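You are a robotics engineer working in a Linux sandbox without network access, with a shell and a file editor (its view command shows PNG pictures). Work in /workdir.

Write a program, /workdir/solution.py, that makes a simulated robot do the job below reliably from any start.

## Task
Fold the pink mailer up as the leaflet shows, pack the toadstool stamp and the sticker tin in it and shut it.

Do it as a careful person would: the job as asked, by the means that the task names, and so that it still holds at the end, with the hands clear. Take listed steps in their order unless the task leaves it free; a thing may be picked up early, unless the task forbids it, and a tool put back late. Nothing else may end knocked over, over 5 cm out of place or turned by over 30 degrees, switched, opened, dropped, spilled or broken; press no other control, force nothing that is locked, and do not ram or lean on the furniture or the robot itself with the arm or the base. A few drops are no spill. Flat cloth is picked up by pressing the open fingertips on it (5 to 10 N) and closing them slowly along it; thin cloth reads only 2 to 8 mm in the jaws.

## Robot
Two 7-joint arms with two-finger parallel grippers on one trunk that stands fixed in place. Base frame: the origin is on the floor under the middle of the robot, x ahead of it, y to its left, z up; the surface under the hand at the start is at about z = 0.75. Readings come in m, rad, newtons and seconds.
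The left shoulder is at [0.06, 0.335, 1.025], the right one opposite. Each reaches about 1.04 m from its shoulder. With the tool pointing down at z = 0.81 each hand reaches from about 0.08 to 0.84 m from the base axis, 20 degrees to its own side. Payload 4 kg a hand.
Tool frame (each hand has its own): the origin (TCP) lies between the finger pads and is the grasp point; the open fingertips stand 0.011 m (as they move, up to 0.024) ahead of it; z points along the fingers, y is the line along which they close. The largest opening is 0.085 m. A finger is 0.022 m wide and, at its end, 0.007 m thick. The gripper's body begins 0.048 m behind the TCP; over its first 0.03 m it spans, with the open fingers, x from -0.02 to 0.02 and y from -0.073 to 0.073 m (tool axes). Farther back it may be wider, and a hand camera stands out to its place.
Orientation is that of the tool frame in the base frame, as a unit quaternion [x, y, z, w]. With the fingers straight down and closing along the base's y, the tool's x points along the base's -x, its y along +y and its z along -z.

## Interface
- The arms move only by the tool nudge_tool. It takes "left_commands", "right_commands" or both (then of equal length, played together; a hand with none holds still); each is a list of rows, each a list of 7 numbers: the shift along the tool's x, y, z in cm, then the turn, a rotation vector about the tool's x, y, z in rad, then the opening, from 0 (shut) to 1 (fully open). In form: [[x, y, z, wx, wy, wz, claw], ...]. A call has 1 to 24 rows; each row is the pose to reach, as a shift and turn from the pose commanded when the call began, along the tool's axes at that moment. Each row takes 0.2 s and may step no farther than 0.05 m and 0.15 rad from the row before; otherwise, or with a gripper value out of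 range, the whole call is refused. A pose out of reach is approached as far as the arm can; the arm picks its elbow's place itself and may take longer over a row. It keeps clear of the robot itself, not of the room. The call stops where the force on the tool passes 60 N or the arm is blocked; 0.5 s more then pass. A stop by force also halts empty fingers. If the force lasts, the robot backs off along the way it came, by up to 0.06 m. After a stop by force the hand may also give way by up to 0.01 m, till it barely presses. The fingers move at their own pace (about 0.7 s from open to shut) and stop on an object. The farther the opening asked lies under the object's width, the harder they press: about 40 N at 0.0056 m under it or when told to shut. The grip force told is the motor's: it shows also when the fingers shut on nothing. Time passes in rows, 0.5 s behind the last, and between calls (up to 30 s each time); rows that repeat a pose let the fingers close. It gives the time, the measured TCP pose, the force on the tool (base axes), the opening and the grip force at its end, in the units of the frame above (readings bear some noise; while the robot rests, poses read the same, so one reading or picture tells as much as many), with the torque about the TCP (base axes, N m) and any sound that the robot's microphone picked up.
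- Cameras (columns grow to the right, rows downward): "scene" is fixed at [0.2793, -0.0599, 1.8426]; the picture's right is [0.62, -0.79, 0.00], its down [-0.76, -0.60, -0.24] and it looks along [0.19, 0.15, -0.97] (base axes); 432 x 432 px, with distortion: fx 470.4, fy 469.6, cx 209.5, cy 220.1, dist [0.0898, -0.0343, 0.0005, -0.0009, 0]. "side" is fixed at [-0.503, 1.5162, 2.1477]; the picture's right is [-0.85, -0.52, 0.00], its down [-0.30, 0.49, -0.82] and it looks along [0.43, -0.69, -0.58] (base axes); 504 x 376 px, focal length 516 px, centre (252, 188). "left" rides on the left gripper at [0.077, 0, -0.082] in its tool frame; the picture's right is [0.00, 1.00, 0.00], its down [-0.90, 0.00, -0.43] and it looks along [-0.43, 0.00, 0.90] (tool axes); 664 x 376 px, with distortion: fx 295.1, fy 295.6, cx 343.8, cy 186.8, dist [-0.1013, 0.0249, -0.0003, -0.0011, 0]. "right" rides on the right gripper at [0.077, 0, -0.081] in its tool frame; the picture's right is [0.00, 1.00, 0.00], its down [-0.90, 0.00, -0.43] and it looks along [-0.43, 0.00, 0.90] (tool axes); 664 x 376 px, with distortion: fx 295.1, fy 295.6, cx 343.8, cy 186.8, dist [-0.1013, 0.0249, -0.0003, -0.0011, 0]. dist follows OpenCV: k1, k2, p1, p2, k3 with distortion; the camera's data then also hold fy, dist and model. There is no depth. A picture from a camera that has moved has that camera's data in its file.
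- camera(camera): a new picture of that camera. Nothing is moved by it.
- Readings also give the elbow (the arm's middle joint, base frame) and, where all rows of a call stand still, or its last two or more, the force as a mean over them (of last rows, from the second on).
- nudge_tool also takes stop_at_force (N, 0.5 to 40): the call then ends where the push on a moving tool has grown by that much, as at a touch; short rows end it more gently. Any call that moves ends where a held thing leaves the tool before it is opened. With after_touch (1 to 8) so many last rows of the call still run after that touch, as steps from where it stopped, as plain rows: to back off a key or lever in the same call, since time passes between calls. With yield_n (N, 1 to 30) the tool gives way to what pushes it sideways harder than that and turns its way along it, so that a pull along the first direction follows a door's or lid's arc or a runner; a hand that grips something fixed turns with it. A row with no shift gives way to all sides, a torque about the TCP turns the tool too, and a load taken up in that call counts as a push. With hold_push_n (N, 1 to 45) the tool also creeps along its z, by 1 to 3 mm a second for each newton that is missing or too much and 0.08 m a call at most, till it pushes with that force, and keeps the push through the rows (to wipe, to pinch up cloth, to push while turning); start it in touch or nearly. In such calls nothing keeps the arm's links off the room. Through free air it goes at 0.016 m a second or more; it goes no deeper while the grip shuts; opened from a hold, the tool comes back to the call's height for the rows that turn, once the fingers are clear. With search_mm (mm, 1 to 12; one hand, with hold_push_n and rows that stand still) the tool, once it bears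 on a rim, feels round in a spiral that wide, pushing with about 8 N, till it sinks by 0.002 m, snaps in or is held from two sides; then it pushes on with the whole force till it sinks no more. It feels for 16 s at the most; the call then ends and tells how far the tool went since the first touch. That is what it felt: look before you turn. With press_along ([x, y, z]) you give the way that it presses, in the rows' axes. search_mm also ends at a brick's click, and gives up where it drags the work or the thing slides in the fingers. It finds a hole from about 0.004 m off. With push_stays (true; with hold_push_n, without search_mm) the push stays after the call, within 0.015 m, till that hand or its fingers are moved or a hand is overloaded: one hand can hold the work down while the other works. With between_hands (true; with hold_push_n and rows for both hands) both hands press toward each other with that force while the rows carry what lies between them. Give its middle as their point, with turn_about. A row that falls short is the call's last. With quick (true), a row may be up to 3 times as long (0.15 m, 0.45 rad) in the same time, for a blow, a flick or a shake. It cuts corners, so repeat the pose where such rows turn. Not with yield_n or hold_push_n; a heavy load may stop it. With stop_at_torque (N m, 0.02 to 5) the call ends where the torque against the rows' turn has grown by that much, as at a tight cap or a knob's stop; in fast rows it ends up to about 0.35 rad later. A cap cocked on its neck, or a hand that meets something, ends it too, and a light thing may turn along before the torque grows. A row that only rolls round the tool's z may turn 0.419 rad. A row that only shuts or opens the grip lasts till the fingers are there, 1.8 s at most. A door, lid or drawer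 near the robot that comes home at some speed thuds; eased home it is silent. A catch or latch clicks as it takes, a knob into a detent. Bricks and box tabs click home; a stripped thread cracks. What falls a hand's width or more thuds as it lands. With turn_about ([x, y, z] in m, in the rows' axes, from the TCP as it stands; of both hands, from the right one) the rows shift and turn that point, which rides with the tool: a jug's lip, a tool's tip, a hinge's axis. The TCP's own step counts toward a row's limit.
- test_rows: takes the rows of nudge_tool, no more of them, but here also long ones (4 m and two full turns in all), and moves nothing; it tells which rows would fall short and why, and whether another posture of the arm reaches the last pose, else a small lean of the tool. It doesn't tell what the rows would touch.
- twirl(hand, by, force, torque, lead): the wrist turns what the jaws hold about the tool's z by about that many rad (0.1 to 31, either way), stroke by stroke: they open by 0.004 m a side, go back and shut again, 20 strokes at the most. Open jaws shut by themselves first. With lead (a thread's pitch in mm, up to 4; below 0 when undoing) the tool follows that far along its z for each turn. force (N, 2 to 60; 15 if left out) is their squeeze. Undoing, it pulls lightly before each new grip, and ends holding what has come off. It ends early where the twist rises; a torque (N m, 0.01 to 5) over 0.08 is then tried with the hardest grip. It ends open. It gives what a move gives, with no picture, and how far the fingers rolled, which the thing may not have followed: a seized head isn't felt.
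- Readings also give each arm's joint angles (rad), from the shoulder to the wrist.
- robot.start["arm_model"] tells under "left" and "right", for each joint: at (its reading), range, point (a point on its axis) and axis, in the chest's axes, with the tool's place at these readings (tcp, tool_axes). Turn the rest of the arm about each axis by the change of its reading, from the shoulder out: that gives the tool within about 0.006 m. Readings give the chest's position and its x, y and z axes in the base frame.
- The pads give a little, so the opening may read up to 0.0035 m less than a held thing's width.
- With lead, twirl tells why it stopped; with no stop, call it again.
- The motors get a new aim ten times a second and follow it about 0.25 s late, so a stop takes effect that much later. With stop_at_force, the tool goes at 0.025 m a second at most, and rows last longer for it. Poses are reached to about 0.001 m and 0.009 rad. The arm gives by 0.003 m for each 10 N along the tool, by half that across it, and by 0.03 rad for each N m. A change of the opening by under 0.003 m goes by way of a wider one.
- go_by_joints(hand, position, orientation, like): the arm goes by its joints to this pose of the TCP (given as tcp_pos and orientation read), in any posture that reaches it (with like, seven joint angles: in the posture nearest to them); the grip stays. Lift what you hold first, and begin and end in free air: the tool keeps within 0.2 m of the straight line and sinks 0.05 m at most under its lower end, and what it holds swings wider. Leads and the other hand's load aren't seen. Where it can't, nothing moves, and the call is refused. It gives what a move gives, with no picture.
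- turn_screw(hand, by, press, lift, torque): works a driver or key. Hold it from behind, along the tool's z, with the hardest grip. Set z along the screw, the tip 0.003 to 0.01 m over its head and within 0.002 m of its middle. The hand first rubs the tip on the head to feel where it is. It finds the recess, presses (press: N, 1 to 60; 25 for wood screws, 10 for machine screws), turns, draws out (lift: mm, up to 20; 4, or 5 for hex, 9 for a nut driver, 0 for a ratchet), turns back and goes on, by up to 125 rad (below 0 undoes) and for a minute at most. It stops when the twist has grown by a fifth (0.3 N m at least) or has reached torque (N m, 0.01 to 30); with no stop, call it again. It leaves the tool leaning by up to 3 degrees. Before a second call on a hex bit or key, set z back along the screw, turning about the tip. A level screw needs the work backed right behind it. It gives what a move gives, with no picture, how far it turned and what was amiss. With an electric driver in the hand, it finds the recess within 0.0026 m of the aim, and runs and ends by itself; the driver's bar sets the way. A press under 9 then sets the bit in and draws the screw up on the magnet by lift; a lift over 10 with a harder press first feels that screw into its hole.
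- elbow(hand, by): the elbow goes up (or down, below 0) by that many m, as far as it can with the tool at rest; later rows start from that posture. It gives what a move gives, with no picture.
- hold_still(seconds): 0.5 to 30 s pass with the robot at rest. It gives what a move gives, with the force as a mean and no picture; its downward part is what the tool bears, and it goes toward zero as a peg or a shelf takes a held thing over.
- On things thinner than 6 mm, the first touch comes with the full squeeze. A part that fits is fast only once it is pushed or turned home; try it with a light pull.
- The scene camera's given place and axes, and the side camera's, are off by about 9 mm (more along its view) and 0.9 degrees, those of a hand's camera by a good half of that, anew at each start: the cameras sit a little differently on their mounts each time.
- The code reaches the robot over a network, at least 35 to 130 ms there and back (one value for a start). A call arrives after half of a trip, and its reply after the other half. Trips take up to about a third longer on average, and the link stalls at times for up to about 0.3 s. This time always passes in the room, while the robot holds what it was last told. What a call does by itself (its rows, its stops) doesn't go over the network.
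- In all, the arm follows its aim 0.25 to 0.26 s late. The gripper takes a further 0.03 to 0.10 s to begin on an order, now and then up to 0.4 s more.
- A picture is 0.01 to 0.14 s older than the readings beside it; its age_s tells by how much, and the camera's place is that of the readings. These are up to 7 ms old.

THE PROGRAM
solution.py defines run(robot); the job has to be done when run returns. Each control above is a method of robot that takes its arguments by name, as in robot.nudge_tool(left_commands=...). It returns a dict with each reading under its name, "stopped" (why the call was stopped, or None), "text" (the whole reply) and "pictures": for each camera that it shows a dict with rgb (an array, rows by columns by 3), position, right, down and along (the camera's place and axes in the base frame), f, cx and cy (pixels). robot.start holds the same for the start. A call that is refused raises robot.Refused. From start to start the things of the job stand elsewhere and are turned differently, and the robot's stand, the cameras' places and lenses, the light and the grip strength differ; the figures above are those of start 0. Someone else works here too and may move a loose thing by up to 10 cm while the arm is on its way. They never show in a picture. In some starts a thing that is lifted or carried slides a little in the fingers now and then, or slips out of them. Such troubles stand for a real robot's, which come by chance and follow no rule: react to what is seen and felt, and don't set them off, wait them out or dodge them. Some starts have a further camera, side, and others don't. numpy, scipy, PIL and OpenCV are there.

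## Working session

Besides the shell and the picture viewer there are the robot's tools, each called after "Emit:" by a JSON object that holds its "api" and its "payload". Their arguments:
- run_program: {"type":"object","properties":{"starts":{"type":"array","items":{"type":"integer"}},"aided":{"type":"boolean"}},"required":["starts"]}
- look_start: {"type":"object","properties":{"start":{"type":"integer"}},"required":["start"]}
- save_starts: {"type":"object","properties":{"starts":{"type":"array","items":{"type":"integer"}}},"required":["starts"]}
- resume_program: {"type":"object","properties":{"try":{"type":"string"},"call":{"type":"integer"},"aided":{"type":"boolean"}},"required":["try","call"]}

Start 0 reads:
time: 0.0
left_tcp_pos: [0.4339, 0.1518, 1.0567]
left_orientation: [0.0, 1.0, 0.0, 0.0]
left_force: [0.2, -0.3, 0.8]
left_wrist_torque: [-0.03, 0.01, -0.04]
left_grip_width: 0.0854
left_grip_force: 0.0
left_joint angles: [-0.03, 0.323, -0.653, 1.508, 0.197, 1.379, 2.505]
left_elbow: [0.192, 0.3406, 1.4271]
right_tcp_pos: [0.5168, -0.1676, 1.0325]
right_orientation: [0.0, 1.0, 0.0, 0.0]
right_force: [0.7, 0.4, -1.1]
right_wrist_torque: [-0.01, -0.01, -0.01]
right_grip_width: 0.0852
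right_grip_force: 0.1
right_joint angles: [-0.079, 0.529, -0.714, 1.325, 0.342, 1.41, 2.522]
right_elbow: [0.2663, -0.353, 1.3908]
chest position: [-0.0, -0.0001, 1.0248]
chest axes: [[1.0, 0.0004, 0.0], [-0.0004, 1.0, 0.0], [0.0, 0.0, 1.0]]
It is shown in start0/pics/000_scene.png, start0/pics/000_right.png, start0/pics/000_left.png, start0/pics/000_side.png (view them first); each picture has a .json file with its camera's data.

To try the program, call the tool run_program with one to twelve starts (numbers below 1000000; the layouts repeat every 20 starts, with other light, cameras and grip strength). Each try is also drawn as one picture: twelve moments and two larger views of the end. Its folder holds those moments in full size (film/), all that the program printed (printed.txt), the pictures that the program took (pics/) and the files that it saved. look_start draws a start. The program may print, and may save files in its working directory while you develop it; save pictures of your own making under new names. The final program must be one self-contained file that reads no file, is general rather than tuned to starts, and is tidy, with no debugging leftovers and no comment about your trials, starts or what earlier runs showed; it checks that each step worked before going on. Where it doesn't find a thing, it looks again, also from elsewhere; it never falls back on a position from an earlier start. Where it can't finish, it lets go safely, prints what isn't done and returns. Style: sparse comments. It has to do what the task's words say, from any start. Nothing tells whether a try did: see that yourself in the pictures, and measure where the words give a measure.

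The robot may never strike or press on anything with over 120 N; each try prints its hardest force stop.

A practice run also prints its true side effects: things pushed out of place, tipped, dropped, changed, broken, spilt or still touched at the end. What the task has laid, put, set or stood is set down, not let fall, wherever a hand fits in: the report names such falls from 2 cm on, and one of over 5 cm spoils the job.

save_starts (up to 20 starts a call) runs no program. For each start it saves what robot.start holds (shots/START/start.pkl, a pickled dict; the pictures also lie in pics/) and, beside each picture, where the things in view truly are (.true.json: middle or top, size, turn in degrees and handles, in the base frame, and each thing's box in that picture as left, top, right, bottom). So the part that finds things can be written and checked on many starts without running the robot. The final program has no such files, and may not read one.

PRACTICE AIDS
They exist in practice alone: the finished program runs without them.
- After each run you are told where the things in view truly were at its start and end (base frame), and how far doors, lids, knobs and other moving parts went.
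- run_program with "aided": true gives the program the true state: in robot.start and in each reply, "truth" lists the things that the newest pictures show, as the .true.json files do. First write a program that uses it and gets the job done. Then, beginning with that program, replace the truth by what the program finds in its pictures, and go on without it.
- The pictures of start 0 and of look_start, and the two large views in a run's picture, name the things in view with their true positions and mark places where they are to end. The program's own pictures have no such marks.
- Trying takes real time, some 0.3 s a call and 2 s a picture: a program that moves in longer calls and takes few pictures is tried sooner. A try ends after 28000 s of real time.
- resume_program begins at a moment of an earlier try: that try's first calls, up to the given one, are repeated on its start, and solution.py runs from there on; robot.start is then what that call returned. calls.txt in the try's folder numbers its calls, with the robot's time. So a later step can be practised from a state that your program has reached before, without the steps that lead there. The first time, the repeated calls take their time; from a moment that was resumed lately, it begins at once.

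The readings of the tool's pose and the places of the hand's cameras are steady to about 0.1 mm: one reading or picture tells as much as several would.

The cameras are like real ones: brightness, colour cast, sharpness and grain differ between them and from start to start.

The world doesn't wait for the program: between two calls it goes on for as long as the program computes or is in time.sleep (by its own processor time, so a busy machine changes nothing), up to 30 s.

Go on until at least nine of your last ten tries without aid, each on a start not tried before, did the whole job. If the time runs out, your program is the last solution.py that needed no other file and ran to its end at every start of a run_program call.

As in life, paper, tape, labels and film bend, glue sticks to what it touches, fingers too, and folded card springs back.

```bash
cd /workdir; ls -laR . | head -50; for f in start0/pics/*.json; do echo $f; cat $f; echo; done; nproc; free -g; python3 --version
```

```text
.:
total 16
drwxr-xr-x  4 agent agent 4096 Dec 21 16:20 .
drwxr-xr-x 22 root  root  4096 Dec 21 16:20 ..
drwxr-xr-x  2 agent agent 4096 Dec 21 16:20 pics
drwxr-xr-x  3 agent agent 4096 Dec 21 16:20 start0

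./pics:
total 8
drwxr-xr-x 2 agent agent 4096 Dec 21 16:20 .
drwxr-xr-x 4 agent agent 4096 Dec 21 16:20 ..

./start0:
total 12
drwxr-xr-x 3 agent agent 4096 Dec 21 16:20 .
drwxr-xr-x 4 agent agent 4096 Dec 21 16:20 ..
drwxr-xr-x 2 agent agent 4096 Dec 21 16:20 pics

./start0/pics:
total 1208
drwxr-xr-x 2 agent agent   4096 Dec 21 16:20 .
drwxr-xr-x 3 agent agent   4096 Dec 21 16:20 ..
-rw-r--r-- 1 agent agent    277 Jan  1  1970 000_left.json
-rw-r--r-- 1 agent agent 322317 Jan  1  1970 000_left.png
-rw-r--r-- 1 agent agent    277 Jan  1  1970 000_right.json
-rw-r--r-- 1 agent agent 313188 Jan  1  1970 000_right.png
-rw-r--r-- 1 agent agent    278 Jan  1  1970 000_scene.json
-rw-r--r-- 1 agent agent 290961 Jan  1  1970 000_scene.png
-rw-r--r-- 1 agent agent    196 Jan  1  1970 000_side.json
-rw-r--r-- 1 agent agent 276271 Jan  1  1970 000_side.png
start0/pics/000_left.json
{"position": [0.3566, 0.1515, 1.1388], "right": [-0.0003, 1.0, -0.0008], "down": [0.9035, 0.0006, 0.4287], "along": [0.4287, -0.0006, -0.9035], "f": 295.1, "cx": 343.8, "cy": 186.8, "fy": 295.6, "dist": [-0.1013, 0.0249, -0.0003, -0.0011, 0], "model": "radial", "age_s": 0.035}
start0/pics/000_right.json
{"position": [0.4417, -0.1677, 1.1142], "right": [0.0002, 1.0, -0.0006], "down": [0.9033, 0.0001, 0.4291], "along": [0.4291, -0.0007, -0.9033], "f": 295.1, "cx": 343.8, "cy": 186.8, "fy": 295.6, "dist": [-0.1013, 0.0249, -0.0003, -0.0011, 0], "model": "radial", "age_s": 0.036}
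start0/pics/000_scene.json
{"position": [0.2793, -0.0599, 1.8426], "right": [0.6178, -0.7864, 0.0], "down": [-0.7626, -0.5991, -0.2439], "along": [0.1918, 0.1507, -0.9698], "f": 470.4, "cx": 209.5, "cy": 220.1, "fy": 469.6, "dist": [0.0898, -0.0343, 0.0005, -0.0009, 0], "model": "radial", "age_s": 0.082}
start0/pics/000_side.json
{"position": [-0.503, 1.5162, 2.1477], "right": [-0.852, -0.5235, 0.0], "down": [-0.3029, 0.493, -0.8156], "along": [0.427, -0.6949, -0.5787], "f": 516.5, "cx": 252.0, "cy": 188.0, "age_s": 0.118}
2
               total        used        free      shared  buff/cache   available
Mem:               3           0           3           0           0           3
Swap:              0           0           0
Python 3.13.15
```

View /workdir/start0/pics/000_scene.png

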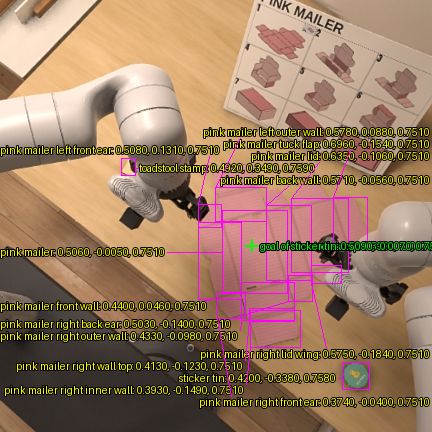

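View /workdir/start0/pics/000_right.png

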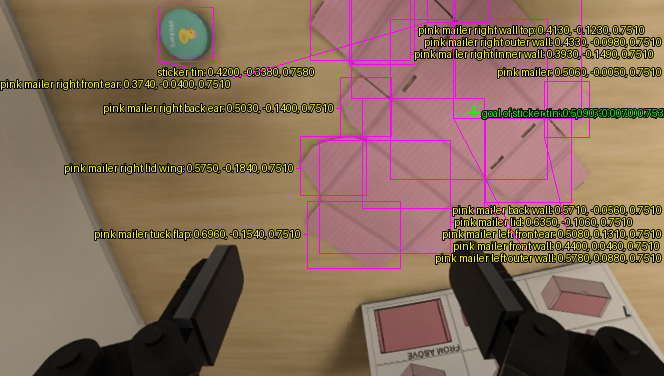

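View /workdir/start0/pics/000_left.png

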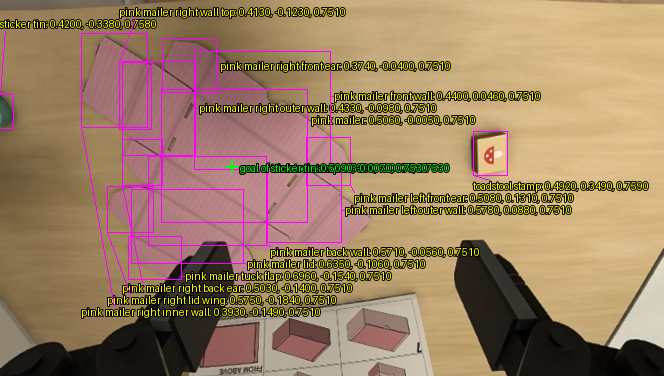

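View /workdir/start0/pics/000_side.png

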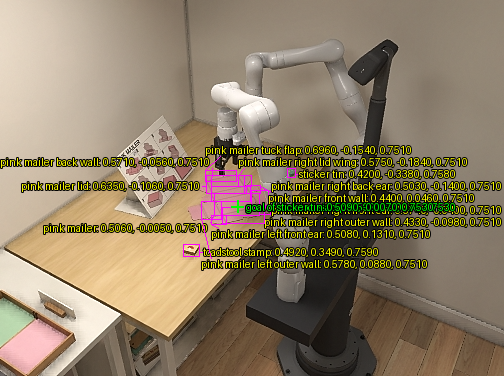

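Emit:
{"api": "save_starts", "payload": {"starts": [0,1,2,3,4,5,6,7,8,9,10,11,12,13,14,15,16,17,18,19]}}

```text
shots/0: start.pkl, pics/000_scene.true.json, pics/000_right.true.json, pics/000_left.true.json, pics/000_side.true.json
shots/1: start.pkl, pics/000_scene.true.json, pics/000_right.true.json, pics/000_left.true.json, pics/000_side.true.json
shots/2: start.pkl, pics/000_scene.true.json, pics/000_right.true.json, pics/000_left.true.json, pics/000_side.true.json
shots/3: start.pkl, pics/000_scene.true.json, pics/000_right.true.json, pics/000_left.true.json, pics/000_side.true.json
shots/4: start.pkl, pics/000_scene.true.json, pics/000_right.true.json, pics/000_left.true.json, pics/000_side.true.json
shots/5: start.pkl, pics/000_scene.true.json, pics/000_right.true.json, pics/000_left.true.json, pics/000_side.true.json
shots/6: start.pkl, pics/000_scene.true.json, pics/000_right.true.json, pics/000_left.true.json, pics/000_side.true.json
shots/7: start.pkl, pics/000_scene.true.json, pics/000_right.true.json, pics/000_left.true.json, pics/000_side.true.json
shots/8: start.pkl, pics/000_scene.true.json, pics/000_right.true.json, pics/000_left.true.json, pics/000_side.true.json
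shots/9: start.pkl, pics/000_scene.true.json, pics/000_right.true.json, pics/000_left.true.json, pics/000_side.true.json
shots/10: start.pkl, pics/000_scene.true.json, pics/000_right.true.json, pics/000_left.true.json, pics/000_side.true.json
shots/11: start.pkl, pics/000_scene.true.json, pics/000_right.true.json, pics/000_left.true.json, pics/000_side.true.json
shots/12: start.pkl, pics/000_scene.true.json, pics/000_right.true.json, pics/000_left.true.json, pics/000_side.true.json
shots/13: start.pkl, pics/000_scene.true.json, pics/000_right.true.json, pics/000_left.true.json, pics/000_side.true.json
shots/14: start.pkl, pics/000_scene.true.json, pics/000_right.true.json, pics/000_left.true.json, pics/000_side.true.json
shots/15: start.pkl, pics/000_scene.true.json, pics/000_right.true.json, pics/000_left.true.json, pics/000_side.true.json
shots/16: start.pkl, pics/000_scene.true.json, pics/000_right.true.json, pics/000_left.true.json, pics/000_side.true.json
shots/17: start.pkl, pics/000_scene.true.json, pics/000_right.true.json, pics/000_left.true.json, pics/000_side.true.json
shots/18: start.pkl, pics/000_scene.true.json, pics/000_right.true.json, pics/000_left.true.json, pics/000_side.true.json
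shots/19: start.pkl, pics/000_scene.true.json, pics/000_right.true.json, pics/000_left.true.json, pics/000_side.true.json
```

```bash
cd /workdir; ls -la shots/0 shots/0/pics; cat shots/0/pics/000_right.true.json; echo; python3 -c "
import pickle
d=pickle.load(open('shots/0/start.pkl','rb'))
for k,v in d.items():
    if k=='pictures':
        for c,p in v.items(): print(c,{a:(b.shape if hasattr(b,'shape') else b) for a,b in p.items()})
    else: print(k,v)
"; pip list 2>/dev/null
```

```text
shots/0:
total 2584
drwxr-xr-x  3 agent agent    4096 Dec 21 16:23 .
drwxr-xr-x 22 agent agent    4096 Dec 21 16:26 ..
drwxr-xr-x  2 agent agent    4096 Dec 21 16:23 pics
-rw-r--r--  1 agent agent 2631768 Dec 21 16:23 start.pkl

shots/0/pics:
total 1136
drwxr-xr-x 2 agent agent   4096 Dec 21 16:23 .
drwxr-xr-x 3 agent agent   4096 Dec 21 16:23 ..
-rw-r--r-- 1 agent agent    277 Jan  1  1970 000_left.json
-rw-r--r-- 1 agent agent 297915 Jan  1  1970 000_left.png
-rw-r--r-- 1 agent agent   3476 Jan  1  1970 000_left.true.json
-rw-r--r-- 1 agent agent    277 Jan  1  1970 000_right.json
-rw-r--r-- 1 agent agent 290497 Jan  1  1970 000_right.png
-rw-r--r-- 1 agent agent   3447 Jan  1  1970 000_right.true.json
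-rw-r--r-- 1 agent agent    278 Jan  1  1970 000_scene.json
-rw-r--r-- 1 agent agent 268333 Jan  1  1970 000_scene.png
-rw-r--r-- 1 agent agent   3487 Jan  1  1970 000_scene.true.json
-rw-r--r-- 1 agent agent    196 Jan  1  1970 000_side.json
-rw-r--r-- 1 agent agent 261401 Jan  1  1970 000_side.png
-rw-r--r-- 1 agent agent   3429 Jan  1  1970 000_side.true.json
{"time_s": 0.0, "things": [{"name": "pink mailer", "centre": [0.506, -0.005, 0.751], "size": [0.176, 0.107, 0.003], "yaw": -128.0, "tilt": 0, "foot_top_z": [0.75, 0.753], "box": [390, 19, 547, 179]}, {"name": "toadstool stamp", "centre": [0.492, 0.349, 0.759], "size": [0.052, 0.04, 0.018], "yaw": -169.0, "tilt": 0, "foot_top_z": [0.75, 0.768]}, {"name": "pink mailer inside", "top": [0.509, -0.007, 0.753], "size": [0.132, 0.08], "yaw": -128.0}, {"name": "sticker tin", "centre": [0.42, -0.338, 0.758], "size": [0.052, 0.052, 0.017], "yaw": -7.0, "tilt": 0, "foot_top_z": [0.75, 0.767], "box": [158, 7, 213, 61]}, {"name": "pink mailer right back ear", "centre": [0.503, -0.14, 0.751], "handles": [[0.489, -0.152, 0.751]], "moves": "turns", "axis": [-0.79, 0.62, 0.0], "pivot": [0.519, -0.123, 0.751], "now": 0.0, "shut_open": [90.0, 0.0], "box": [340, 77, 391, 136]}, {"name": "pink mailer right lid wing", "centre": [0.575, -0.184, 0.751], "handles": [[0.571, -0.207, 0.751]], "moves": "turns", "axis": [-0.79, 0.62, 0.0], "pivot": [0.586, -0.166, 0.751], "now": 0.0, "shut_open": [90.0, 0.0], "box": [300, 136, 366, 195]}, {"name": "pink mailer right outer wall", "centre": [0.433, -0.098, 0.751], "moves": "turns", "axis": [-0.79, 0.62, 0.0], "pivot": [0.451, -0.074, 0.751], "now": -0.0, "shut_open": [90.0, 0.0], "box": [351, -19, 455, 98]}, {"name": "pink mailer right wall top", "centre": [0.413, -0.123, 0.751], "moves": "turns",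 "axis": [-0.79, 0.62, 0.0], "pivot": [0.415, -0.121, 0.751], "now": 0.0, "shut_open": [90.0, 0.0], "box": [349, -19, 414, 64]}, {"name": "pink mailer back wall", "centre": [0.571, -0.056, 0.751], "moves": "turns", "axis": [-0.62, -0.79, 0.0], "pivot": [0.548, -0.038, 0.751], "now": -0.0, "shut_open": [90.0, 0.0], "box": [362, 98, 484, 208]}, {"name": "pink mailer right inner wall", "centre": [0.393, -0.149, 0.751], "handles": [[0.38, -0.166, 0.751]], "moves": "turns", "axis": [-0.79, 0.62, 0.0], "pivot": [0.411, -0.126, 0.751], "now": 0.0, "shut_open": [90.0, 0.0], "box": [310, -20, 410, 60]}, {"name": "pink mailer lid", "centre": [0.635, -0.106, 0.751], "moves": "turns", "axis": [-0.62, -0.79, 0.0], "pivot": [0.594, -0.074, 0.751], "now": -0.0, "shut_open": [90.0, 0.0], "box": [319, 140, 450, 253]}, {"name": "pink mailer left front ear", "centre": [0.508, 0.131, 0.751], "handles": [[0.522, 0.143, 0.751]], "moves": "turns", "axis": [0.79, -0.62, 0.0], "pivot": [0.492, 0.114, 0.751], "now": -0.0, "shut_open": [90.0, 0.0], "box": [544, 81, 589, 137]}, {"name": "pink mailer front wall", "centre": [0.44, 0.046, 0.751], "moves": "turns", "axis": [0.62, 0.79, 0.0], "pivot": [0.463, 0.028, 0.751], "now": 0.0, "shut_open": [90.0, 0.0], "box": [453, -18, 581, 118]}, {"name": "pink mailer tuck flap", "centre": [0.696, -0.154, 0.751], "handles": [[0.71, -0.165, 0.751]], "moves": "turns", "axis": [-0.62, -0.79, 0.0], "pivot": [0.676, -0.138, 0.751], "now": -0.0, "shut_open": [90.0, 0.0], "box": [307, 201, 400, 268]}, {"name": "pink mailer right front ear", "centre": [0.374, -0.04, 0.751], "handles": [[0.366, -0.056, 0.751]], "moves": "turns", "axis": [-0.79, 0.62, 0.0], "pivot": [0.387, -0.02, 0.751], "now": -0.0, "shut_open": [90.0, 0.0], "box": [427, -19, 489, 22]}, {"name": "pink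 mailer left outer wall", "centre": [0.578, 0.088, 0.751], "moves": "turns", "axis": [0.79, -0.62, 0.0], "pivot": [0.56, 0.065, 0.751], "now": -0.0, "shut_open": [90.0, 0.0], "box": [485, 117, 571, 202]}]}
stopped None
text time: 0.0
left_tcp_pos: [0.4339, 0.1518, 1.0567]
left_orientation: [0.0, 1.0, 0.0, 0.0]
left_force: [0.2, -0.3, 0.8]
left_wrist_torque: [-0.03, 0.01, -0.04]
left_grip_width: 0.0854
left_grip_force: 0.0
left_joint angles: [-0.03, 0.323, -0.653, 1.508, 0.197, 1.379, 2.505]
left_elbow: [0.192, 0.3406, 1.4271]
right_tcp_pos: [0.5168, -0.1676, 1.0325]
right_orientation: [0.0, 1.0, 0.0, 0.0]
right_force: [0.7, 0.4, -1.1]
right_wrist_torque: [-0.01, -0.01, -0.01]
right_grip_width: 0.0852
right_grip_force: 0.1
right_joint angles: [-0.079, 0.529, -0.714, 1.325, 0.342, 1.41, 2.522]
right_elbow: [0.2663, -0.353, 1.3908]
chest position: [-0.0, -0.0001, 1.0248]
chest axes: [[1.0, 0.0004, 0.0], [-0.0004, 1.0, 0.0], [0.0, 0.0, 1.0]]
time 0.0
left_tcp_pos [0.4339, 0.1518, 1.0567]
left_orientation [0.0, 1.0, 0.0, 0.0]
left_force [0.2, -0.3, 0.8]
left_wrist_torque [-0.03, 0.01, -0.04]
left_grip_width 0.0854
left_grip_force 0.0
left_joint angles [-0.03, 0.323, -0.653, 1.508, 0.197, 1.379, 2.505]
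left_elbow [0.192, 0.3406, 1.4271]
right_tcp_pos [0.5168, -0.1676, 1.0325]
right_orientation [0.0, 1.0, 0.0, 0.0]
right_force [0.7, 0.4, -1.1]
right_wrist_torque [-0.01, -0.01, -0.01]
right_grip_width 0.0852
right_grip_force 0.1
right_joint angles [-0.079, 0.529, -0.714, 1.325, 0.342, 1.41, 2.522]
right_elbow [0.2663, -0.353, 1.3908]
chest position [-0.0, -0.0001, 1.0248]
chest axes [[1.0, 0.0004, 0.0], [-0.0004, 1.0, 0.0], [0.0, 0.0, 1.0]]
scene {'position': (3,), 'right': (3,), 'down': (3,), 'along': (3,), 'f': 470.4, 'cx': 209.5, 'cy': 220.1, 'fy': 469.6, 'dist': (5,), 'model': 'radial', 'age_s': 0.082, 'rgb': (432, 432, 3)}
right {'position': (3,), 'right': (3,), 'down': (3,), 'along': (3,), 'f': 295.1, 'cx': 343.8, 'cy': 186.8, 'fy': 295.6, 'dist': (5,), 'model': 'radial', 'age_s': 0.036, 'rgb': (376, 664, 3)}
left {'position': (3,), 'right': (3,), 'down': (3,), 'along': (3,), 'f': 295.1, 'cx': 343.8, 'cy': 186.8, 'fy': 295.6, 'dist': (5,), 'model': 'radial', 'age_s': 0.035, 'rgb': (376, 664, 3)}
side {'position': (3,), 'right': (3,), 'down': (3,), 'along': (3,), 'f': 516.5, 'cx': 252.0, 'cy': 188.0, 'age_s': 0.118, 'rgb': (376, 504, 3)}
arm_model {'left': {'at': [-0.0295, 0.32289, -0.65275, 1.50727, 0.19757, 1.37811, 2.5049], 'range': [[-3.05433, 3.05433], [-2.19911, 2.19911], [-3.05433, 3.05433], [0.03491, 2.53073], [-3.05433, 3.05433], [-2.04204, 2.04204], [-3.05433, 3.05433]], 'point': [[0.06, 0.33, -0.1284], [0.0598, 0.3354, 0.0], [0.1264, 0.3437, 0.1995], [0.1896, 0.3405, 0.4002], [0.3506, 0.2138, 0.3616], [0.4341, 0.1519, 0.3413], [0.434, 0.1517, 0.1738]], 'axis': [[0.0, 0.0, -1.0], [-0.0295, 0.9996, 0.0], [0.3172, 0.0094, 0.9483], [0.5524, 0.811, -0.1927], [0.7895, -0.5832, -0.1914], [0.5942, 0.8044, 0.0], [0.0, 0.0, -1.0]], 'slides': [False, False, False, False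, False, False, False], 'tcp': [0.434, 0.1517, 0.0318], 'tool_axes': [[-1.0, -0.0004, 0.0], [-0.0004, 1.0, 0.0], [0.0, 0.0, -1.0]]}, 'right': {'at': [-0.07941, 0.52918, -0.71384, 1.32523, 0.34139, 1.4097, 2.52252], 'range': [[-3.05433, 3.05433], [-2.19911, 2.19911], [-3.05433, 3.05433], [0.03491, 2.53073], [-3.05433, 3.05433], [-2.04204, 2.04204], [-3.05433, 3.05433]], 'point': [[0.06, -0.33, -0.1284], [0.0596, -0.3354, 0.0], [0.1649, -0.3501, 0.1816], [0.2676, -0.3535, 0.3653], [0.4319, -0.2289, 0.334], [0.5169, -0.1681, 0.3171], [0.5168, -0.1679, 0.1496]], 'axis': [[0.0, 0.0, 1.0], [0.0793, 0.9968, 0.0], [-0.5032, 0.04, -0.8633], [-0.5035, 0.7983, 0.3305], [-0.8036, -0.5731, 0.1602], [-0.5806, 0.8142, 0.0], [-0.0001, -0.0001, 1.0]], 'slides': [False, False, False, False, False, False, False], 'tcp': [0.5168, -0.1679, 0.0076], 'tool_axes': [[-1.0, -0.0004, -0.0001], [-0.0004, 1.0, 0.0001], [0.0001, 0.0001, -1.0]]}}
```

```bash
cd /workdir; mkdir -p v; cat > tools.py <<'E'
import cv2, numpy as np, pickle, json, glob
def up(p,out,s=3,box=None):
    im=cv2.imread(p)
    if box: im=im[box[1]:box[3],box[0]:box[2]]
    cv2.imwrite(out,cv2.resize(im,None,fx=s,fy=s,interpolation=cv2.INTER_CUBIC))
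def mont(ps,out,cols=4,s=1.0,lab=None):
    ims=[cv2.imread(p) if isinstance(p,str) else p for p in ps]
    ims=[cv2.resize(i,None,fx=s,fy=s,interpolation=cv2.INTER_AREA if s<1 else cv2.INTER_CUBIC) for i in ims]
    h=max(i.shape[0] for i in ims);w=max(i.shape[1] for i in ims)
    rows=(len(ims)+cols-1)//cols
    M=np.zeros((rows*h,cols*w,3),np.uint8)
    for k,i in enumerate(ims):
        i=i.copy()
        cv2.putText(i,str(lab[k] if lab else k),(3,16),0,0.55,(0,255,255),2)
        M[k//cols*h:k//cols*h+i.shape[0],k%cols*w:k%cols*w+i.shape[1]]=i
    cv2.imwrite(out,M)
E
python3 -c "
from tools import *
up('shots/0/pics/000_scene.png','v/a.png',3)
up('shots/0/pics/000_left.png','v/b.png',2)
mont([f'shots/{i}/pics/000_scene.png' for i in range(20)],'v/c.png',5,0.85)
"
```

```text
(no output)
```

View /workdir/v/a.png

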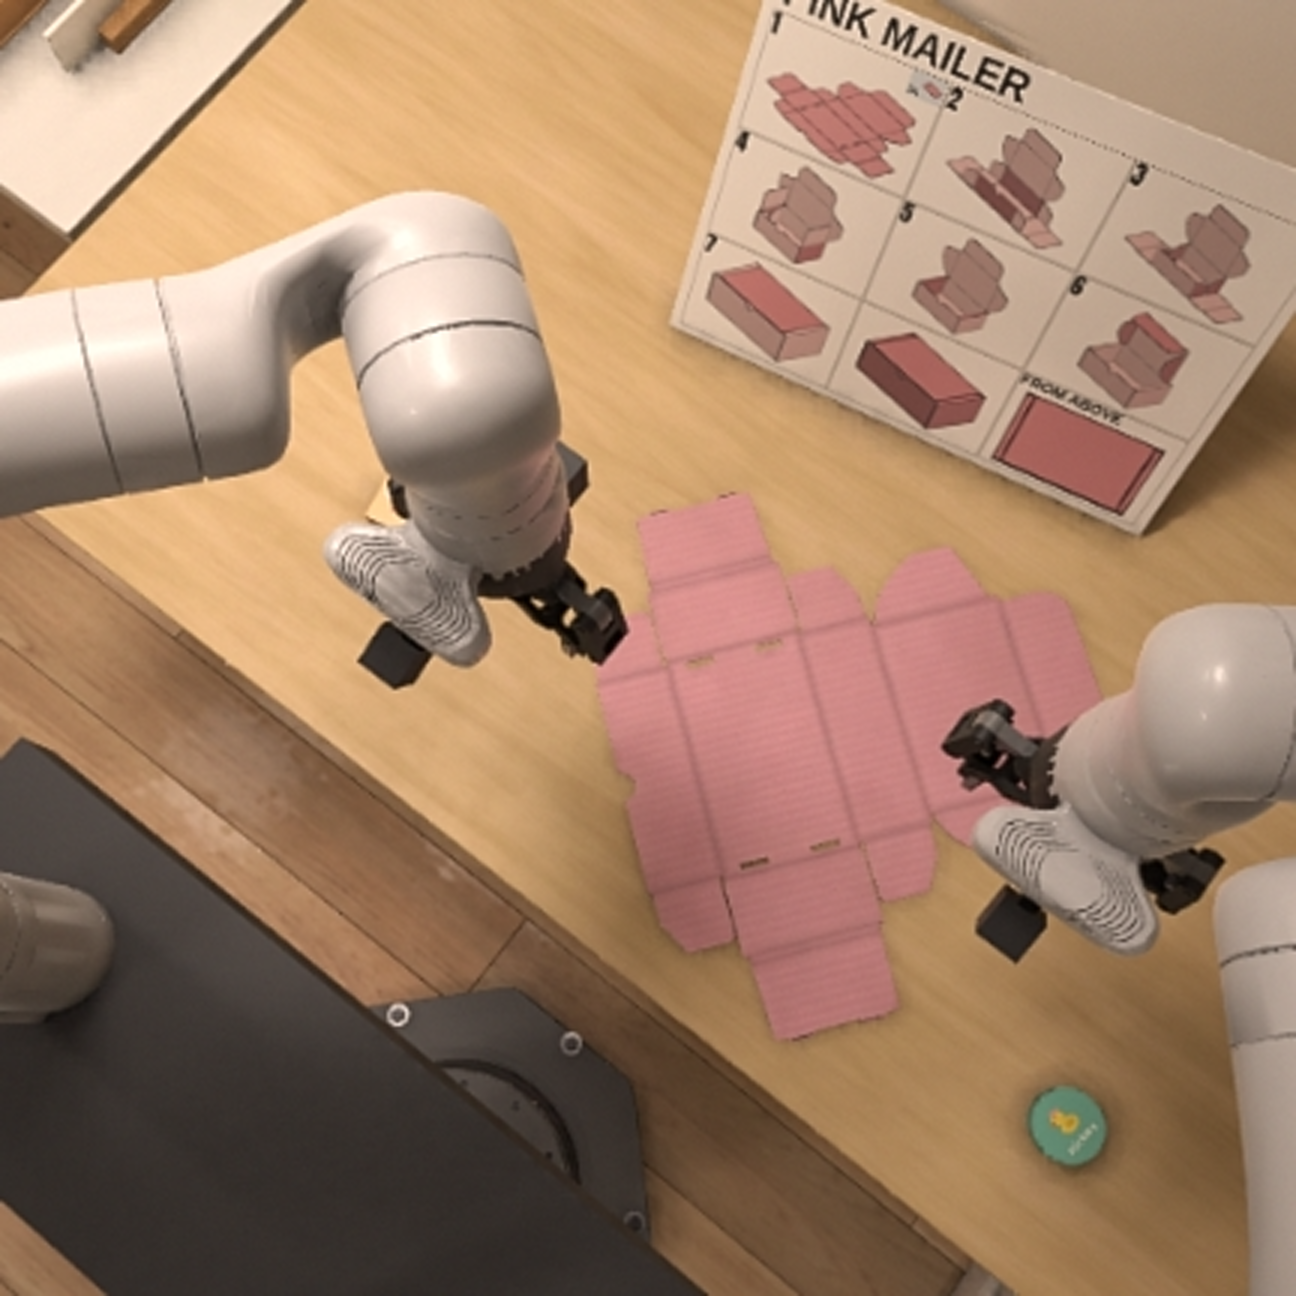

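View /workdir/v/b.png

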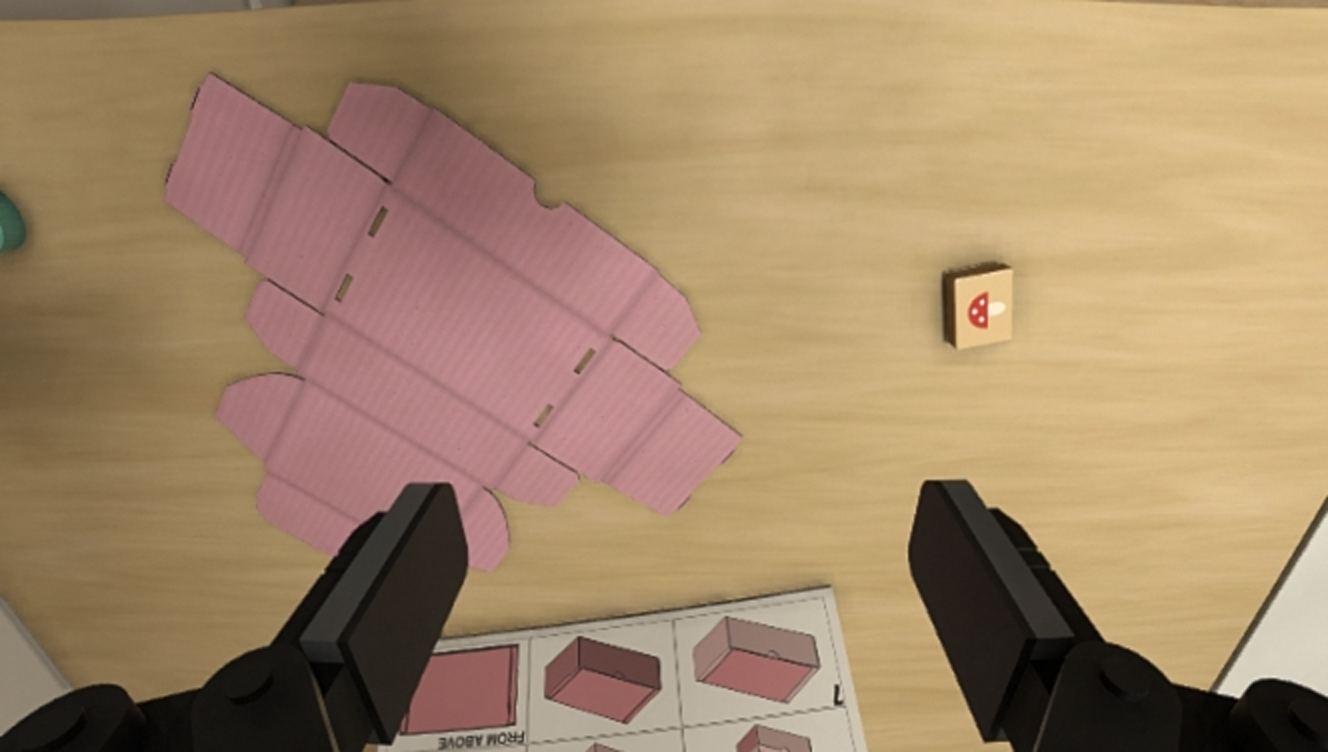

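View /workdir/v/c.png

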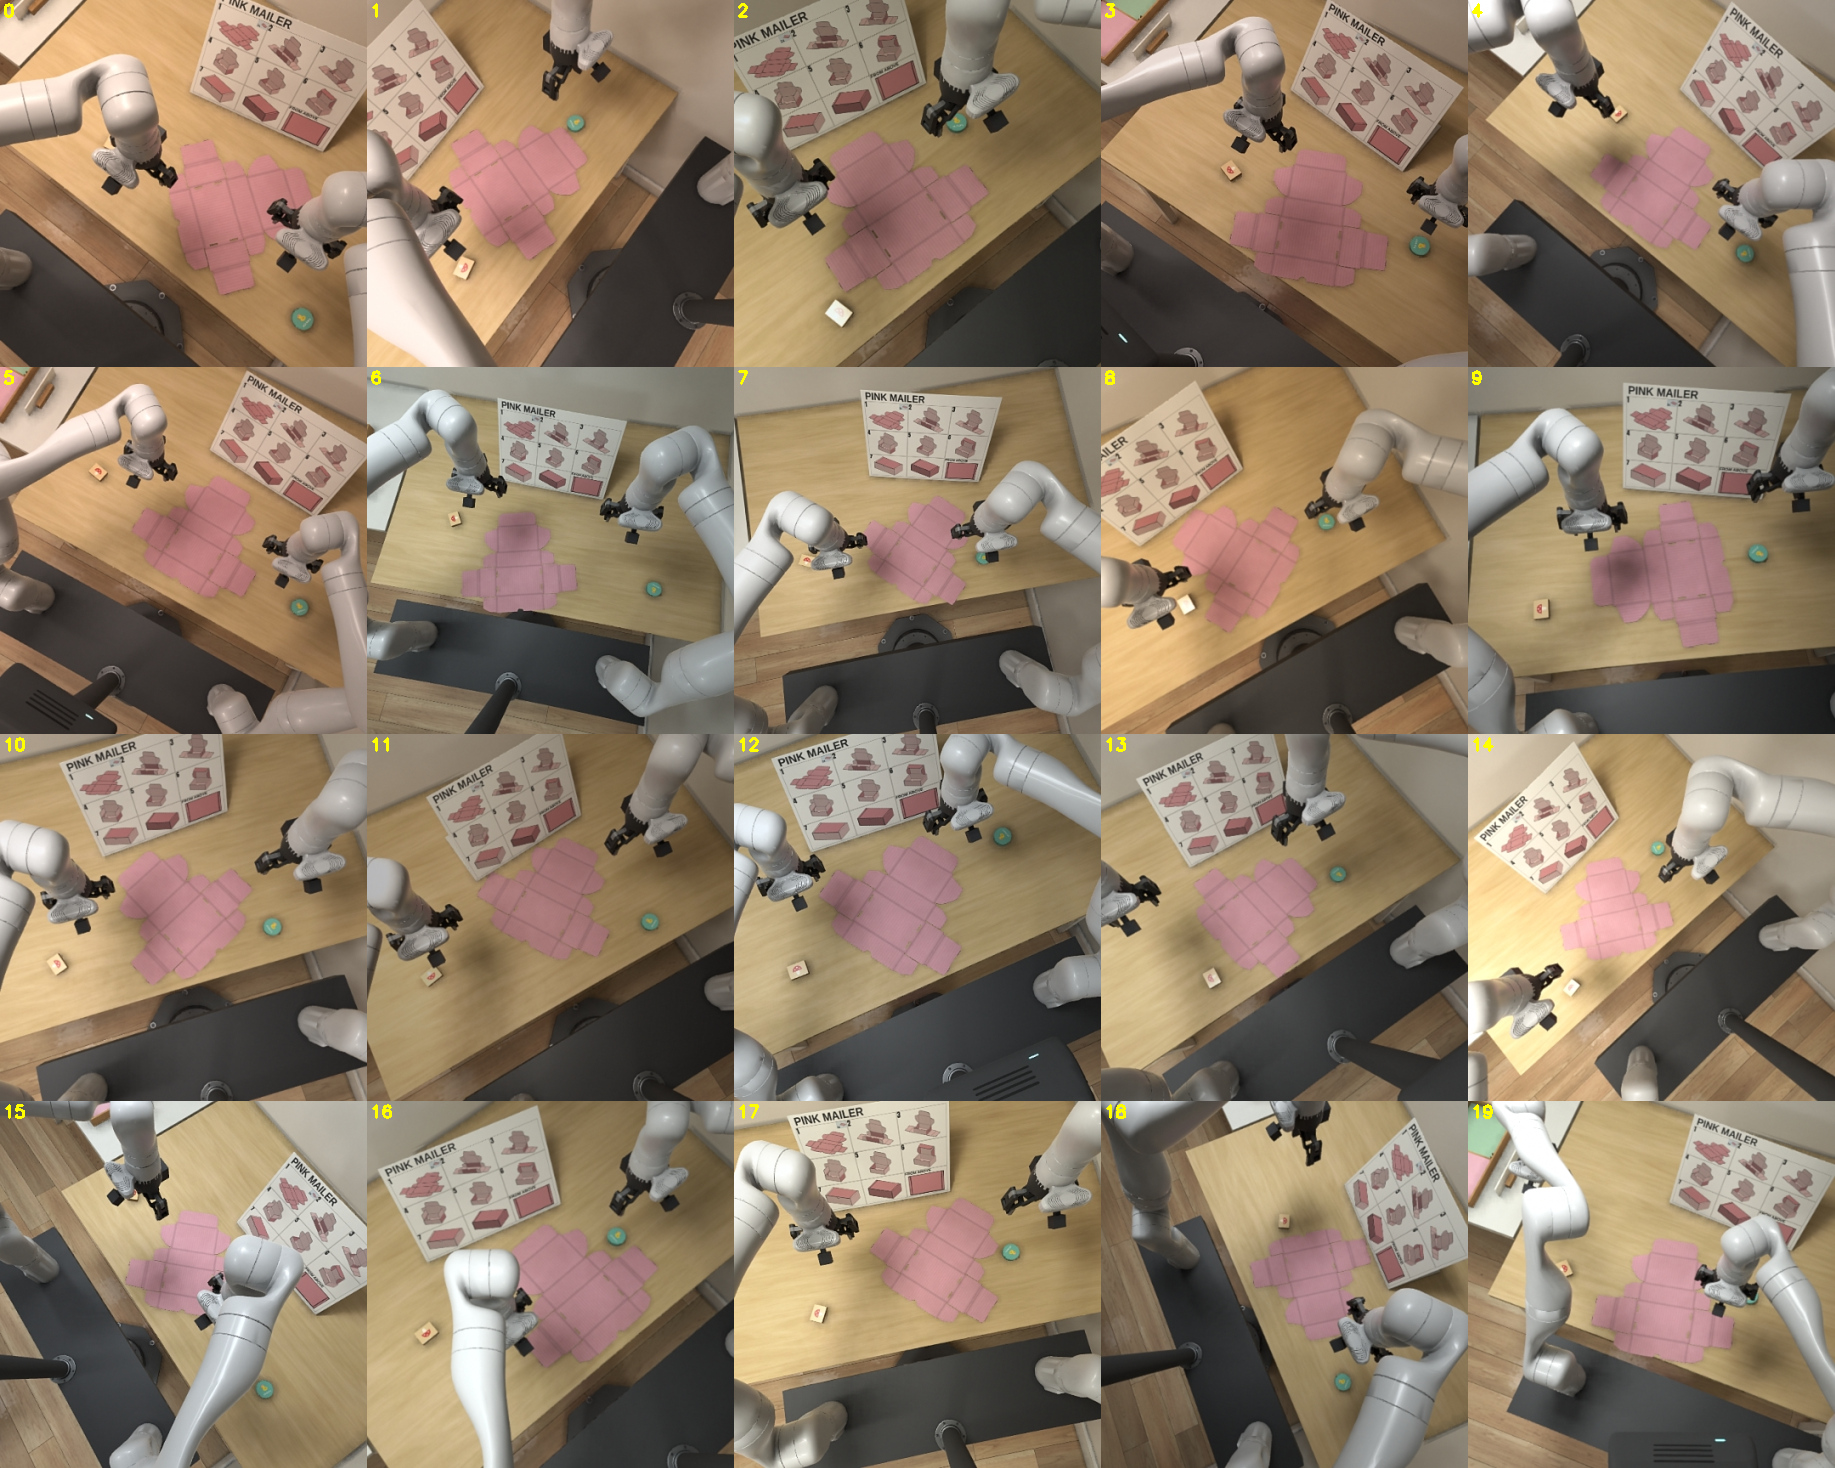

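```bash
cd /workdir; cat > tab.py <<'E'
import json,glob,numpy as np,pickle
for i in range(20):
    T={}
    for f in glob.glob(f'shots/{i}/pics/*.true.json'):
        for t in json.load(open(f))['things']: T[t['name']]=t
    m=T['pink mailer']; s=T.get('toadstool stamp'); n=T.get('sticker tin')
    d=pickle.load(open(f'shots/{i}/start.pkl','rb'))
    print(i,m['centre'],m['size'],m['yaw'],T['pink mailer inside']['size'],'| stamp',s['centre'],s['size'],s['yaw'],'| tin',n['centre'],n['size'],len(T), d['chest position'], list(d['pictures']))
    if i in (0,1,6):
        c=np.array(m['centre'][:2]); a=np.radians(m['yaw']); R=np.array([[np.cos(a),np.sin(a)],[-np.sin(a),np.cos(a)]])
        for k,t in sorted(T.items()):
            if 'pivot' in t:
                f=lambda p:np.round(R@(np.array(p[:2])-c)*1000,1)
                print('   ',k,'c',f(t['centre']),'piv',f(t['pivot']),t['pivot'][2],'ax',np.round(R@np.array(t['axis'][:2]),2),'h',[f(h) for h in t.get('handles',[])],t['shut_open'])
            elif k not in('pink mailer','toadstool stamp','sticker tin'): print('   ',t)
E
python3 tab.py
```

```text
0 [0.506, -0.005, 0.751] [0.176, 0.107, 0.003] -128.0 [0.132, 0.08] | stamp [0.492, 0.349, 0.759] [0.052, 0.04, 0.018] -169.0 | tin [0.42, -0.338, 0.758] [0.052, 0.052, 0.017] 16 [-0.0, -0.0001, 1.0248] ['scene', 'right', 'left', 'side']
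    pink mailer back wall c [ 0.2 82.6] piv [ 0.1 53.4] 0.751 ax [ 1. -0.] h [] [90.0, 0.0]
    pink mailer front wall c [  0.4 -83.4] piv [  0.5 -54.2] 0.751 ax [-1.  0.] h [] [90.0, 0.0]
    {'name': 'pink mailer inside', 'top': [0.509, -0.007, 0.753], 'size': [0.132, 0.08], 'yaw': -128.0}
    pink mailer left front ear c [-108.4  -82.2] piv [-85.2 -84.3] 0.751 ax [0. 1.] h [array([-126.5,  -78.5])] [90.0, 0.0]
    pink mailer left outer wall c [-117.6   -0.5] piv [-88.4  -0.5] 0.751 ax [0. 1.] h [] [90.0, 0.0]
    pink mailer lid c [  0.2 163.8] piv [  0.2 111.8] 0.751 ax [ 1. -0.] h [] [90.0, 0.0]
    pink mailer right back ear c [108.2  80.8] piv [85.  82.9] 0.751 ax [-0. -1.] h [array([126.3,  77.1])] [90.0, 0.0]
    pink mailer right front ear c [108.8 -82.5] piv [ 85.1 -84.5] 0.751 ax [-0. -1.] h [array([126.4, -78.9])] [90.0, 0.0]
    pink mailer right inner wall c [183.   -0.4] piv [153.8  -0.4] 0.751 ax [-0. -1.] h [array([ 2.044e+02, -2.000e-01])] [90.0, 0.0]
    pink mailer right lid wing c [ 98.6 164.6] piv [ 77.6 162.2] 0.751 ax [-0. -1.] h [array([119.2, 175.6])] [90.0, 0.0]
    pink mailer right outer wall c [118.2  -0.3] piv [88.2 -0.9] 0.751 ax [-0. -1.] h [] [90.0, 0.0]
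    pink mailer right wall top c [150.2  -0.6] piv [147.4  -0.3] 0.751 ax [-0. -1.] h [] [90.0, 0.0]
    pink mailer tuck flap c [  0.4 241.5] piv [1.000e-01 2.158e+02] 0.751 ax [ 1. -0.] h [array([  0.5, 259.3])] [90.0, 0.0]
1 [0.538, 0.055, 0.751] [0.176, 0.107, 0.003] 163.0 [0.132, 0.08] | stamp [0.472, 0.282, 0.759] [0.052, 0.04, 0.018] 106.0 | tin [0.496, -0.25, 0.758] [0.052, 0.052, 0.017] 16 [-0.0, 0.0001, 1.0247] ['scene', 'right', 'left', 'side']
    pink mailer back wall c [-0.4 83.5] piv [-0.6 53.2] 0.751 ax [ 1.01 -0.01] h [] [90.0, 0.0]
    pink mailer front wall c [ -0.8 -82.9] piv [ -0.4 -53.4] 0.751 ax [-1.01  0.01] h [] [90.0, 0.0]
    {'name': 'pink mailer inside', 'top': [0.537, 0.051, 0.753], 'size': [0.132, 0.08], 'yaw': 163.0}
    pink mailer left back ear c [-108.7   81.8] piv [-85.2  83.7] 0.751 ax [0.01 1.01] h [array([-126.5,   78.5])] [90.0, 0.0]
    pink mailer left lid wing c [-98.7 165.4] piv [-76.9 162.6] 0.751 ax [0.01 1.01] h [array([-118.6,  176. ])] [90.0, 0.0]
    pink mailer lid c [  0.  164.2] piv [ -0.  112.9] 0.751 ax [ 1.01 -0.01] h [] [90.0, 0.0]
    pink mailer right back ear c [108.   81.1] piv [84.3 83.3] 0.751 ax [-0.01 -1.01] h [array([125.9,  77.2])] [90.0, 0.0]
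    pink mailer right front ear c [107.7 -82.1] piv [ 84.3 -84. ] 0.751 ax [-0.01 -1.01] h [array([125.2, -77.8])] [90.0, 0.0]
    pink mailer right inner wall c [182.2  -0.8] piv [ 1.537e+02 -1.000e-01] 0.751 ax [-0.01 -1.01] h [array([204. ,  -0.4])] [90.0, 0.0]
    pink mailer right lid wing c [ 98.1 164.9] piv [ 76.8 162.6] 0.751 ax [-0.01 -1.01] h [array([118.9, 175.4])] [90.0, 0.0]
    pink mailer right outer wall c [117.3  -0.7] piv [87.9 -0.3] 0.751 ax [-0.01 -1.01] h [] [90.0, 0.0]
    pink mailer right wall top c [150.6   0. ] piv [146.5  -0.2] 0.751 ax [-0.01 -1.01] h [] [90.0, 0.0]
    pink mailer tuck flap c [1.000e-01 2.426e+02] piv [ -0.3 216.4] 0.751 ax [ 1.01 -0.01] h [array([-1.000e-01,  2.603e+02])] [90.0, 0.0]
2 [0.409, 0.038, 0.751] [0.176, 0.107, 0.003] -93.0 [0.132, 0.08] | stamp [0.341, 0.288, 0.759] [0.052, 0.04, 0.018] -164.0 | tin [0.55, -0.229, 0.758] [0.052, 0.052, 0.017] 16 [0.0001, -0.0001, 1.0247] ['scene', 'right', 'left', 'side']
3 [0.386, -0.08, 0.751] [0.176, 0.107, 0.003] -66.0 [0.132, 0.08] | stamp [0.431, 0.216, 0.759] [0.052, 0.04, 0.018] 71.0 | tin [0.538, -0.335, 0.758] [0.052, 0.052, 0.017] 16 [-0.0001, 0.0002, 1.0245] ['scene', 'right', 'left', 'side']
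4 [0.438, 0.109, 0.751] [0.176, 0.107, 0.003] -86.0 [0.132, 0.08] | stamp [0.602, 0.379, 0.759] [0.052, 0.04, 0.018] 171.0 | tin [0.493, -0.228, 0.758] [0.052, 0.052, 0.017] 16 [-0.0, -0.0001, 1.0247] ['scene', 'right', 'left', 'side']
5 [0.426, -0.031, 0.751] [0.176, 0.107, 0.003] -92.0 [0.132, 0.08] | stamp [0.508, 0.376, 0.759] [0.052, 0.04, 0.018] -102.0 | tin [0.428, -0.413, 0.758] [0.052, 0.052, 0.017] 16 [0.0, 0.0001, 1.0248] ['scene', 'right', 'left', 'side']
6 [0.306, 0.036, 0.751] [0.176, 0.107, 0.003] -76.0 [0.132, 0.08] | stamp [0.496, 0.328, 0.759] [0.052, 0.04, 0.018] 29.0 | tin [0.362, -0.452, 0.758] [0.052, 0.052, 0.017] 16 [0.0, 0.0, 1.0247] ['scene', 'right', 'left', 'side']
    {'name': 'mailer leaflet', 'centre': [0.782, -0.019, 0.883], 'size': [0.42, 0.193, 0.265], 'yaw': -92.0, 'tilt': 0, 'foot_top_z': [0.75, 1.015], 'box': [1, 232, 374, 393]}
    pink mailer back wall c [ 0.2 83.4] piv [-0.  53.6] 0.751 ax [ 1. -0.] h [] [90.0, 0.0]
    {'name': 'pink mailer inside', 'top': [0.31, 0.037, 0.753], 'size': [0.132, 0.08], 'yaw': -76.0}
    pink mailer left back ear c [-108.2   82.6] piv [-85.2  84.1] 0.751 ax [0. 1.] h [array([-125.7,   78.7])] [90.0, 0.0]
    pink mailer left inner wall c [-183.1    1.3] piv [-154.3    1.4] 0.751 ax [0. 1.] h [array([-204.7,    1.6])] [90.0, 0.0]
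    pink mailer left lid wing c [-97.8 165.6] piv [-76.7 163.4] 0.751 ax [0. 1.] h [array([-117.7,  176.7])] [90.0, 0.0]
    pink mailer left outer wall c [-118.4    0.7] piv [-88.5   0.4] 0.751 ax [0. 1.] h [] [90.0, 0.0]
    pink mailer left wall top c [-151.3    0.6] piv [-147.2    0.6] 0.751 ax [0. 1.] h [] [90.0, 0.0]
    pink mailer lid c [  0.9 164.7] piv [  0.2 112.3] 0.751 ax [ 1. -0.] h [] [90.0, 0.0]
    pink mailer right back ear c [108.8  81.1] piv [84.6 83. ] 0.751 ax [-0. -1.] h [array([126.3,  76.7])] [90.0, 0.0]
    pink mailer right inner wall c [183.1  -1.3] piv [153.3  -1.1] 0.751 ax [-0. -1.] h [array([203.7,  -1.3])] [90.0, 0.0]
    pink mailer right lid wing c [ 99.6 163.8] piv [ 77.5 162.1] 0.751 ax [-0. -1.] h [array([119.9, 175.2])] [90.0, 0.0]
    pink mailer tuck flap c [  1.5 241.8] piv [  1.3 216.1] 0.751 ax [ 1. -0.] h [array([  1. , 260.5])] [90.0, 0.0]
7 [0.475, -0.044, 0.751] [0.176, 0.107, 0.003] -135.0 [0.132, 0.08] | stamp [0.542, 0.329, 0.759] [0.052, 0.04, 0.018] -115.0 | tin [0.445, -0.306, 0.758] [0.052, 0.052, 0.017] 16 [-0.0001, -0.0001, 1.0249] ['scene', 'right', 'left', 'side']
8 [0.47, 0.014, 0.751] [0.176, 0.107, 0.003] -59.0 [0.132, 0.08] | stamp [0.463, 0.25, 0.759] [0.052, 0.04, 0.018] -178.0 | tin [0.489, -0.268, 0.758] [0.052, 0.052, 0.017] 16 [0.0002, -0.0001, 1.0248] ['scene', 'right', 'left', 'side']
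9 [0.449, 0.018, 0.751] [0.176, 0.107, 0.003] 3.0 [0.132, 0.08] | stamp [0.37, 0.422, 0.759] [0.052, 0.04, 0.018] 1.0 | tin [0.473, -0.186, 0.758] [0.052, 0.052, 0.017] 16 [0.0001, 0.0001, 1.0248] ['scene', 'right', 'left', 'side']
10 [0.426, -0.073, 0.751] [0.176, 0.107, 0.003] -62.0 [0.132, 0.08] | stamp [0.423, 0.341, 0.759] [0.052, 0.04, 0.018] -160.0 | tin [0.355, -0.299, 0.758] [0.052, 0.052, 0.017] 16 [-0.0001, 0.0002, 1.0249] ['scene', 'right', 'left', 'side']
11 [0.523, 0.014, 0.751] [0.176, 0.107, 0.003] -147.0 [0.132, 0.08] | stamp [0.507, 0.394, 0.759] [0.052, 0.04, 0.018] 102.0 | tin [0.335, -0.261, 0.758] [0.052, 0.052, 0.017] 16 [-0.0001, -0.0, 1.0248] ['scene', 'right', 'left', 'side']
12 [0.412, -0.001, 0.751] [0.176, 0.107, 0.003] -147.0 [0.132, 0.08] | stamp [0.385, 0.283, 0.759] [0.052, 0.04, 0.018] -92.0 | tin [0.51, -0.404, 0.758] [0.052, 0.052, 0.017] 16 [-0.0001, 0.0, 1.0249] ['scene', 'right', 'left', 'side']
13 [0.421, 0.04, 0.751] [0.176, 0.107, 0.003] -171.0 [0.132, 0.08] | stamp [0.314, 0.22, 0.759] [0.052, 0.04, 0.018] -3.0 | tin [0.387, -0.306, 0.758] [0.052, 0.052, 0.017] 16 [0.0, 0.0, 1.0247] ['scene', 'right', 'left', 'side']
14 [0.482, 0.082, 0.751] [0.176, 0.107, 0.003] -119.0 [0.132, 0.08] | stamp [0.417, 0.354, 0.759] [0.052, 0.04, 0.018] -80.0 | tin [0.607, -0.24, 0.758] [0.052, 0.052, 0.017] 16 [0.0001, 0.0001, 1.0248] ['scene', 'right', 'left', 'side']
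15 [0.447, 0.014, 0.751] [0.176, 0.107, 0.003] -44.0 [0.132, 0.08] | stamp [0.471, 0.405, 0.759] [0.052, 0.04, 0.018] -132.0 | tin [0.444, -0.412, 0.758] [0.052, 0.052, 0.017] 16 [-0.0, 0.0, 1.0247] ['scene', 'right', 'left', 'side']
16 [0.397, -0.089, 0.751] [0.176, 0.107, 0.003] -88.0 [0.132, 0.08] | stamp [0.614, 0.308, 0.759] [0.052, 0.04, 0.018] 92.0 | tin [0.503, -0.273, 0.758] [0.052, 0.052, 0.017] 16 [0.0001, 0.0001, 1.0249] ['scene', 'right', 'left', 'side']
17 [0.422, -0.05, 0.751] [0.176, 0.107, 0.003] -135.0 [0.132, 0.08] | stamp [0.368, 0.321, 0.759] [0.052, 0.04, 0.018] -26.0 | tin [0.44, -0.304, 0.758] [0.052, 0.052, 0.017] 16 [0.0, -0.0002, 1.0247] ['scene', 'right', 'left', 'side']
18 [0.458, 0.128, 0.751] [0.176, 0.107, 0.003] 169.0 [0.132, 0.08] | stamp [0.435, 0.307, 0.759] [0.052, 0.04, 0.018] -118.0 | tin [0.384, -0.284, 0.758] [0.052, 0.052, 0.017] 16 [0.0, 0.0001, 1.0249] ['scene', 'right', 'left', 'side']
19 [0.315, 0.134, 0.751] [0.176, 0.107, 0.003] -79.0 [0.132, 0.08] | stamp [0.36, 0.48, 0.759] [0.052, 0.04, 0.018] -134.0 | tin [0.484, -0.085, 0.758] [0.052, 0.052, 0.017] 16 [0.0001, 0.0001, 1.0249] ['scene', 'right', 'left', 'side']
```

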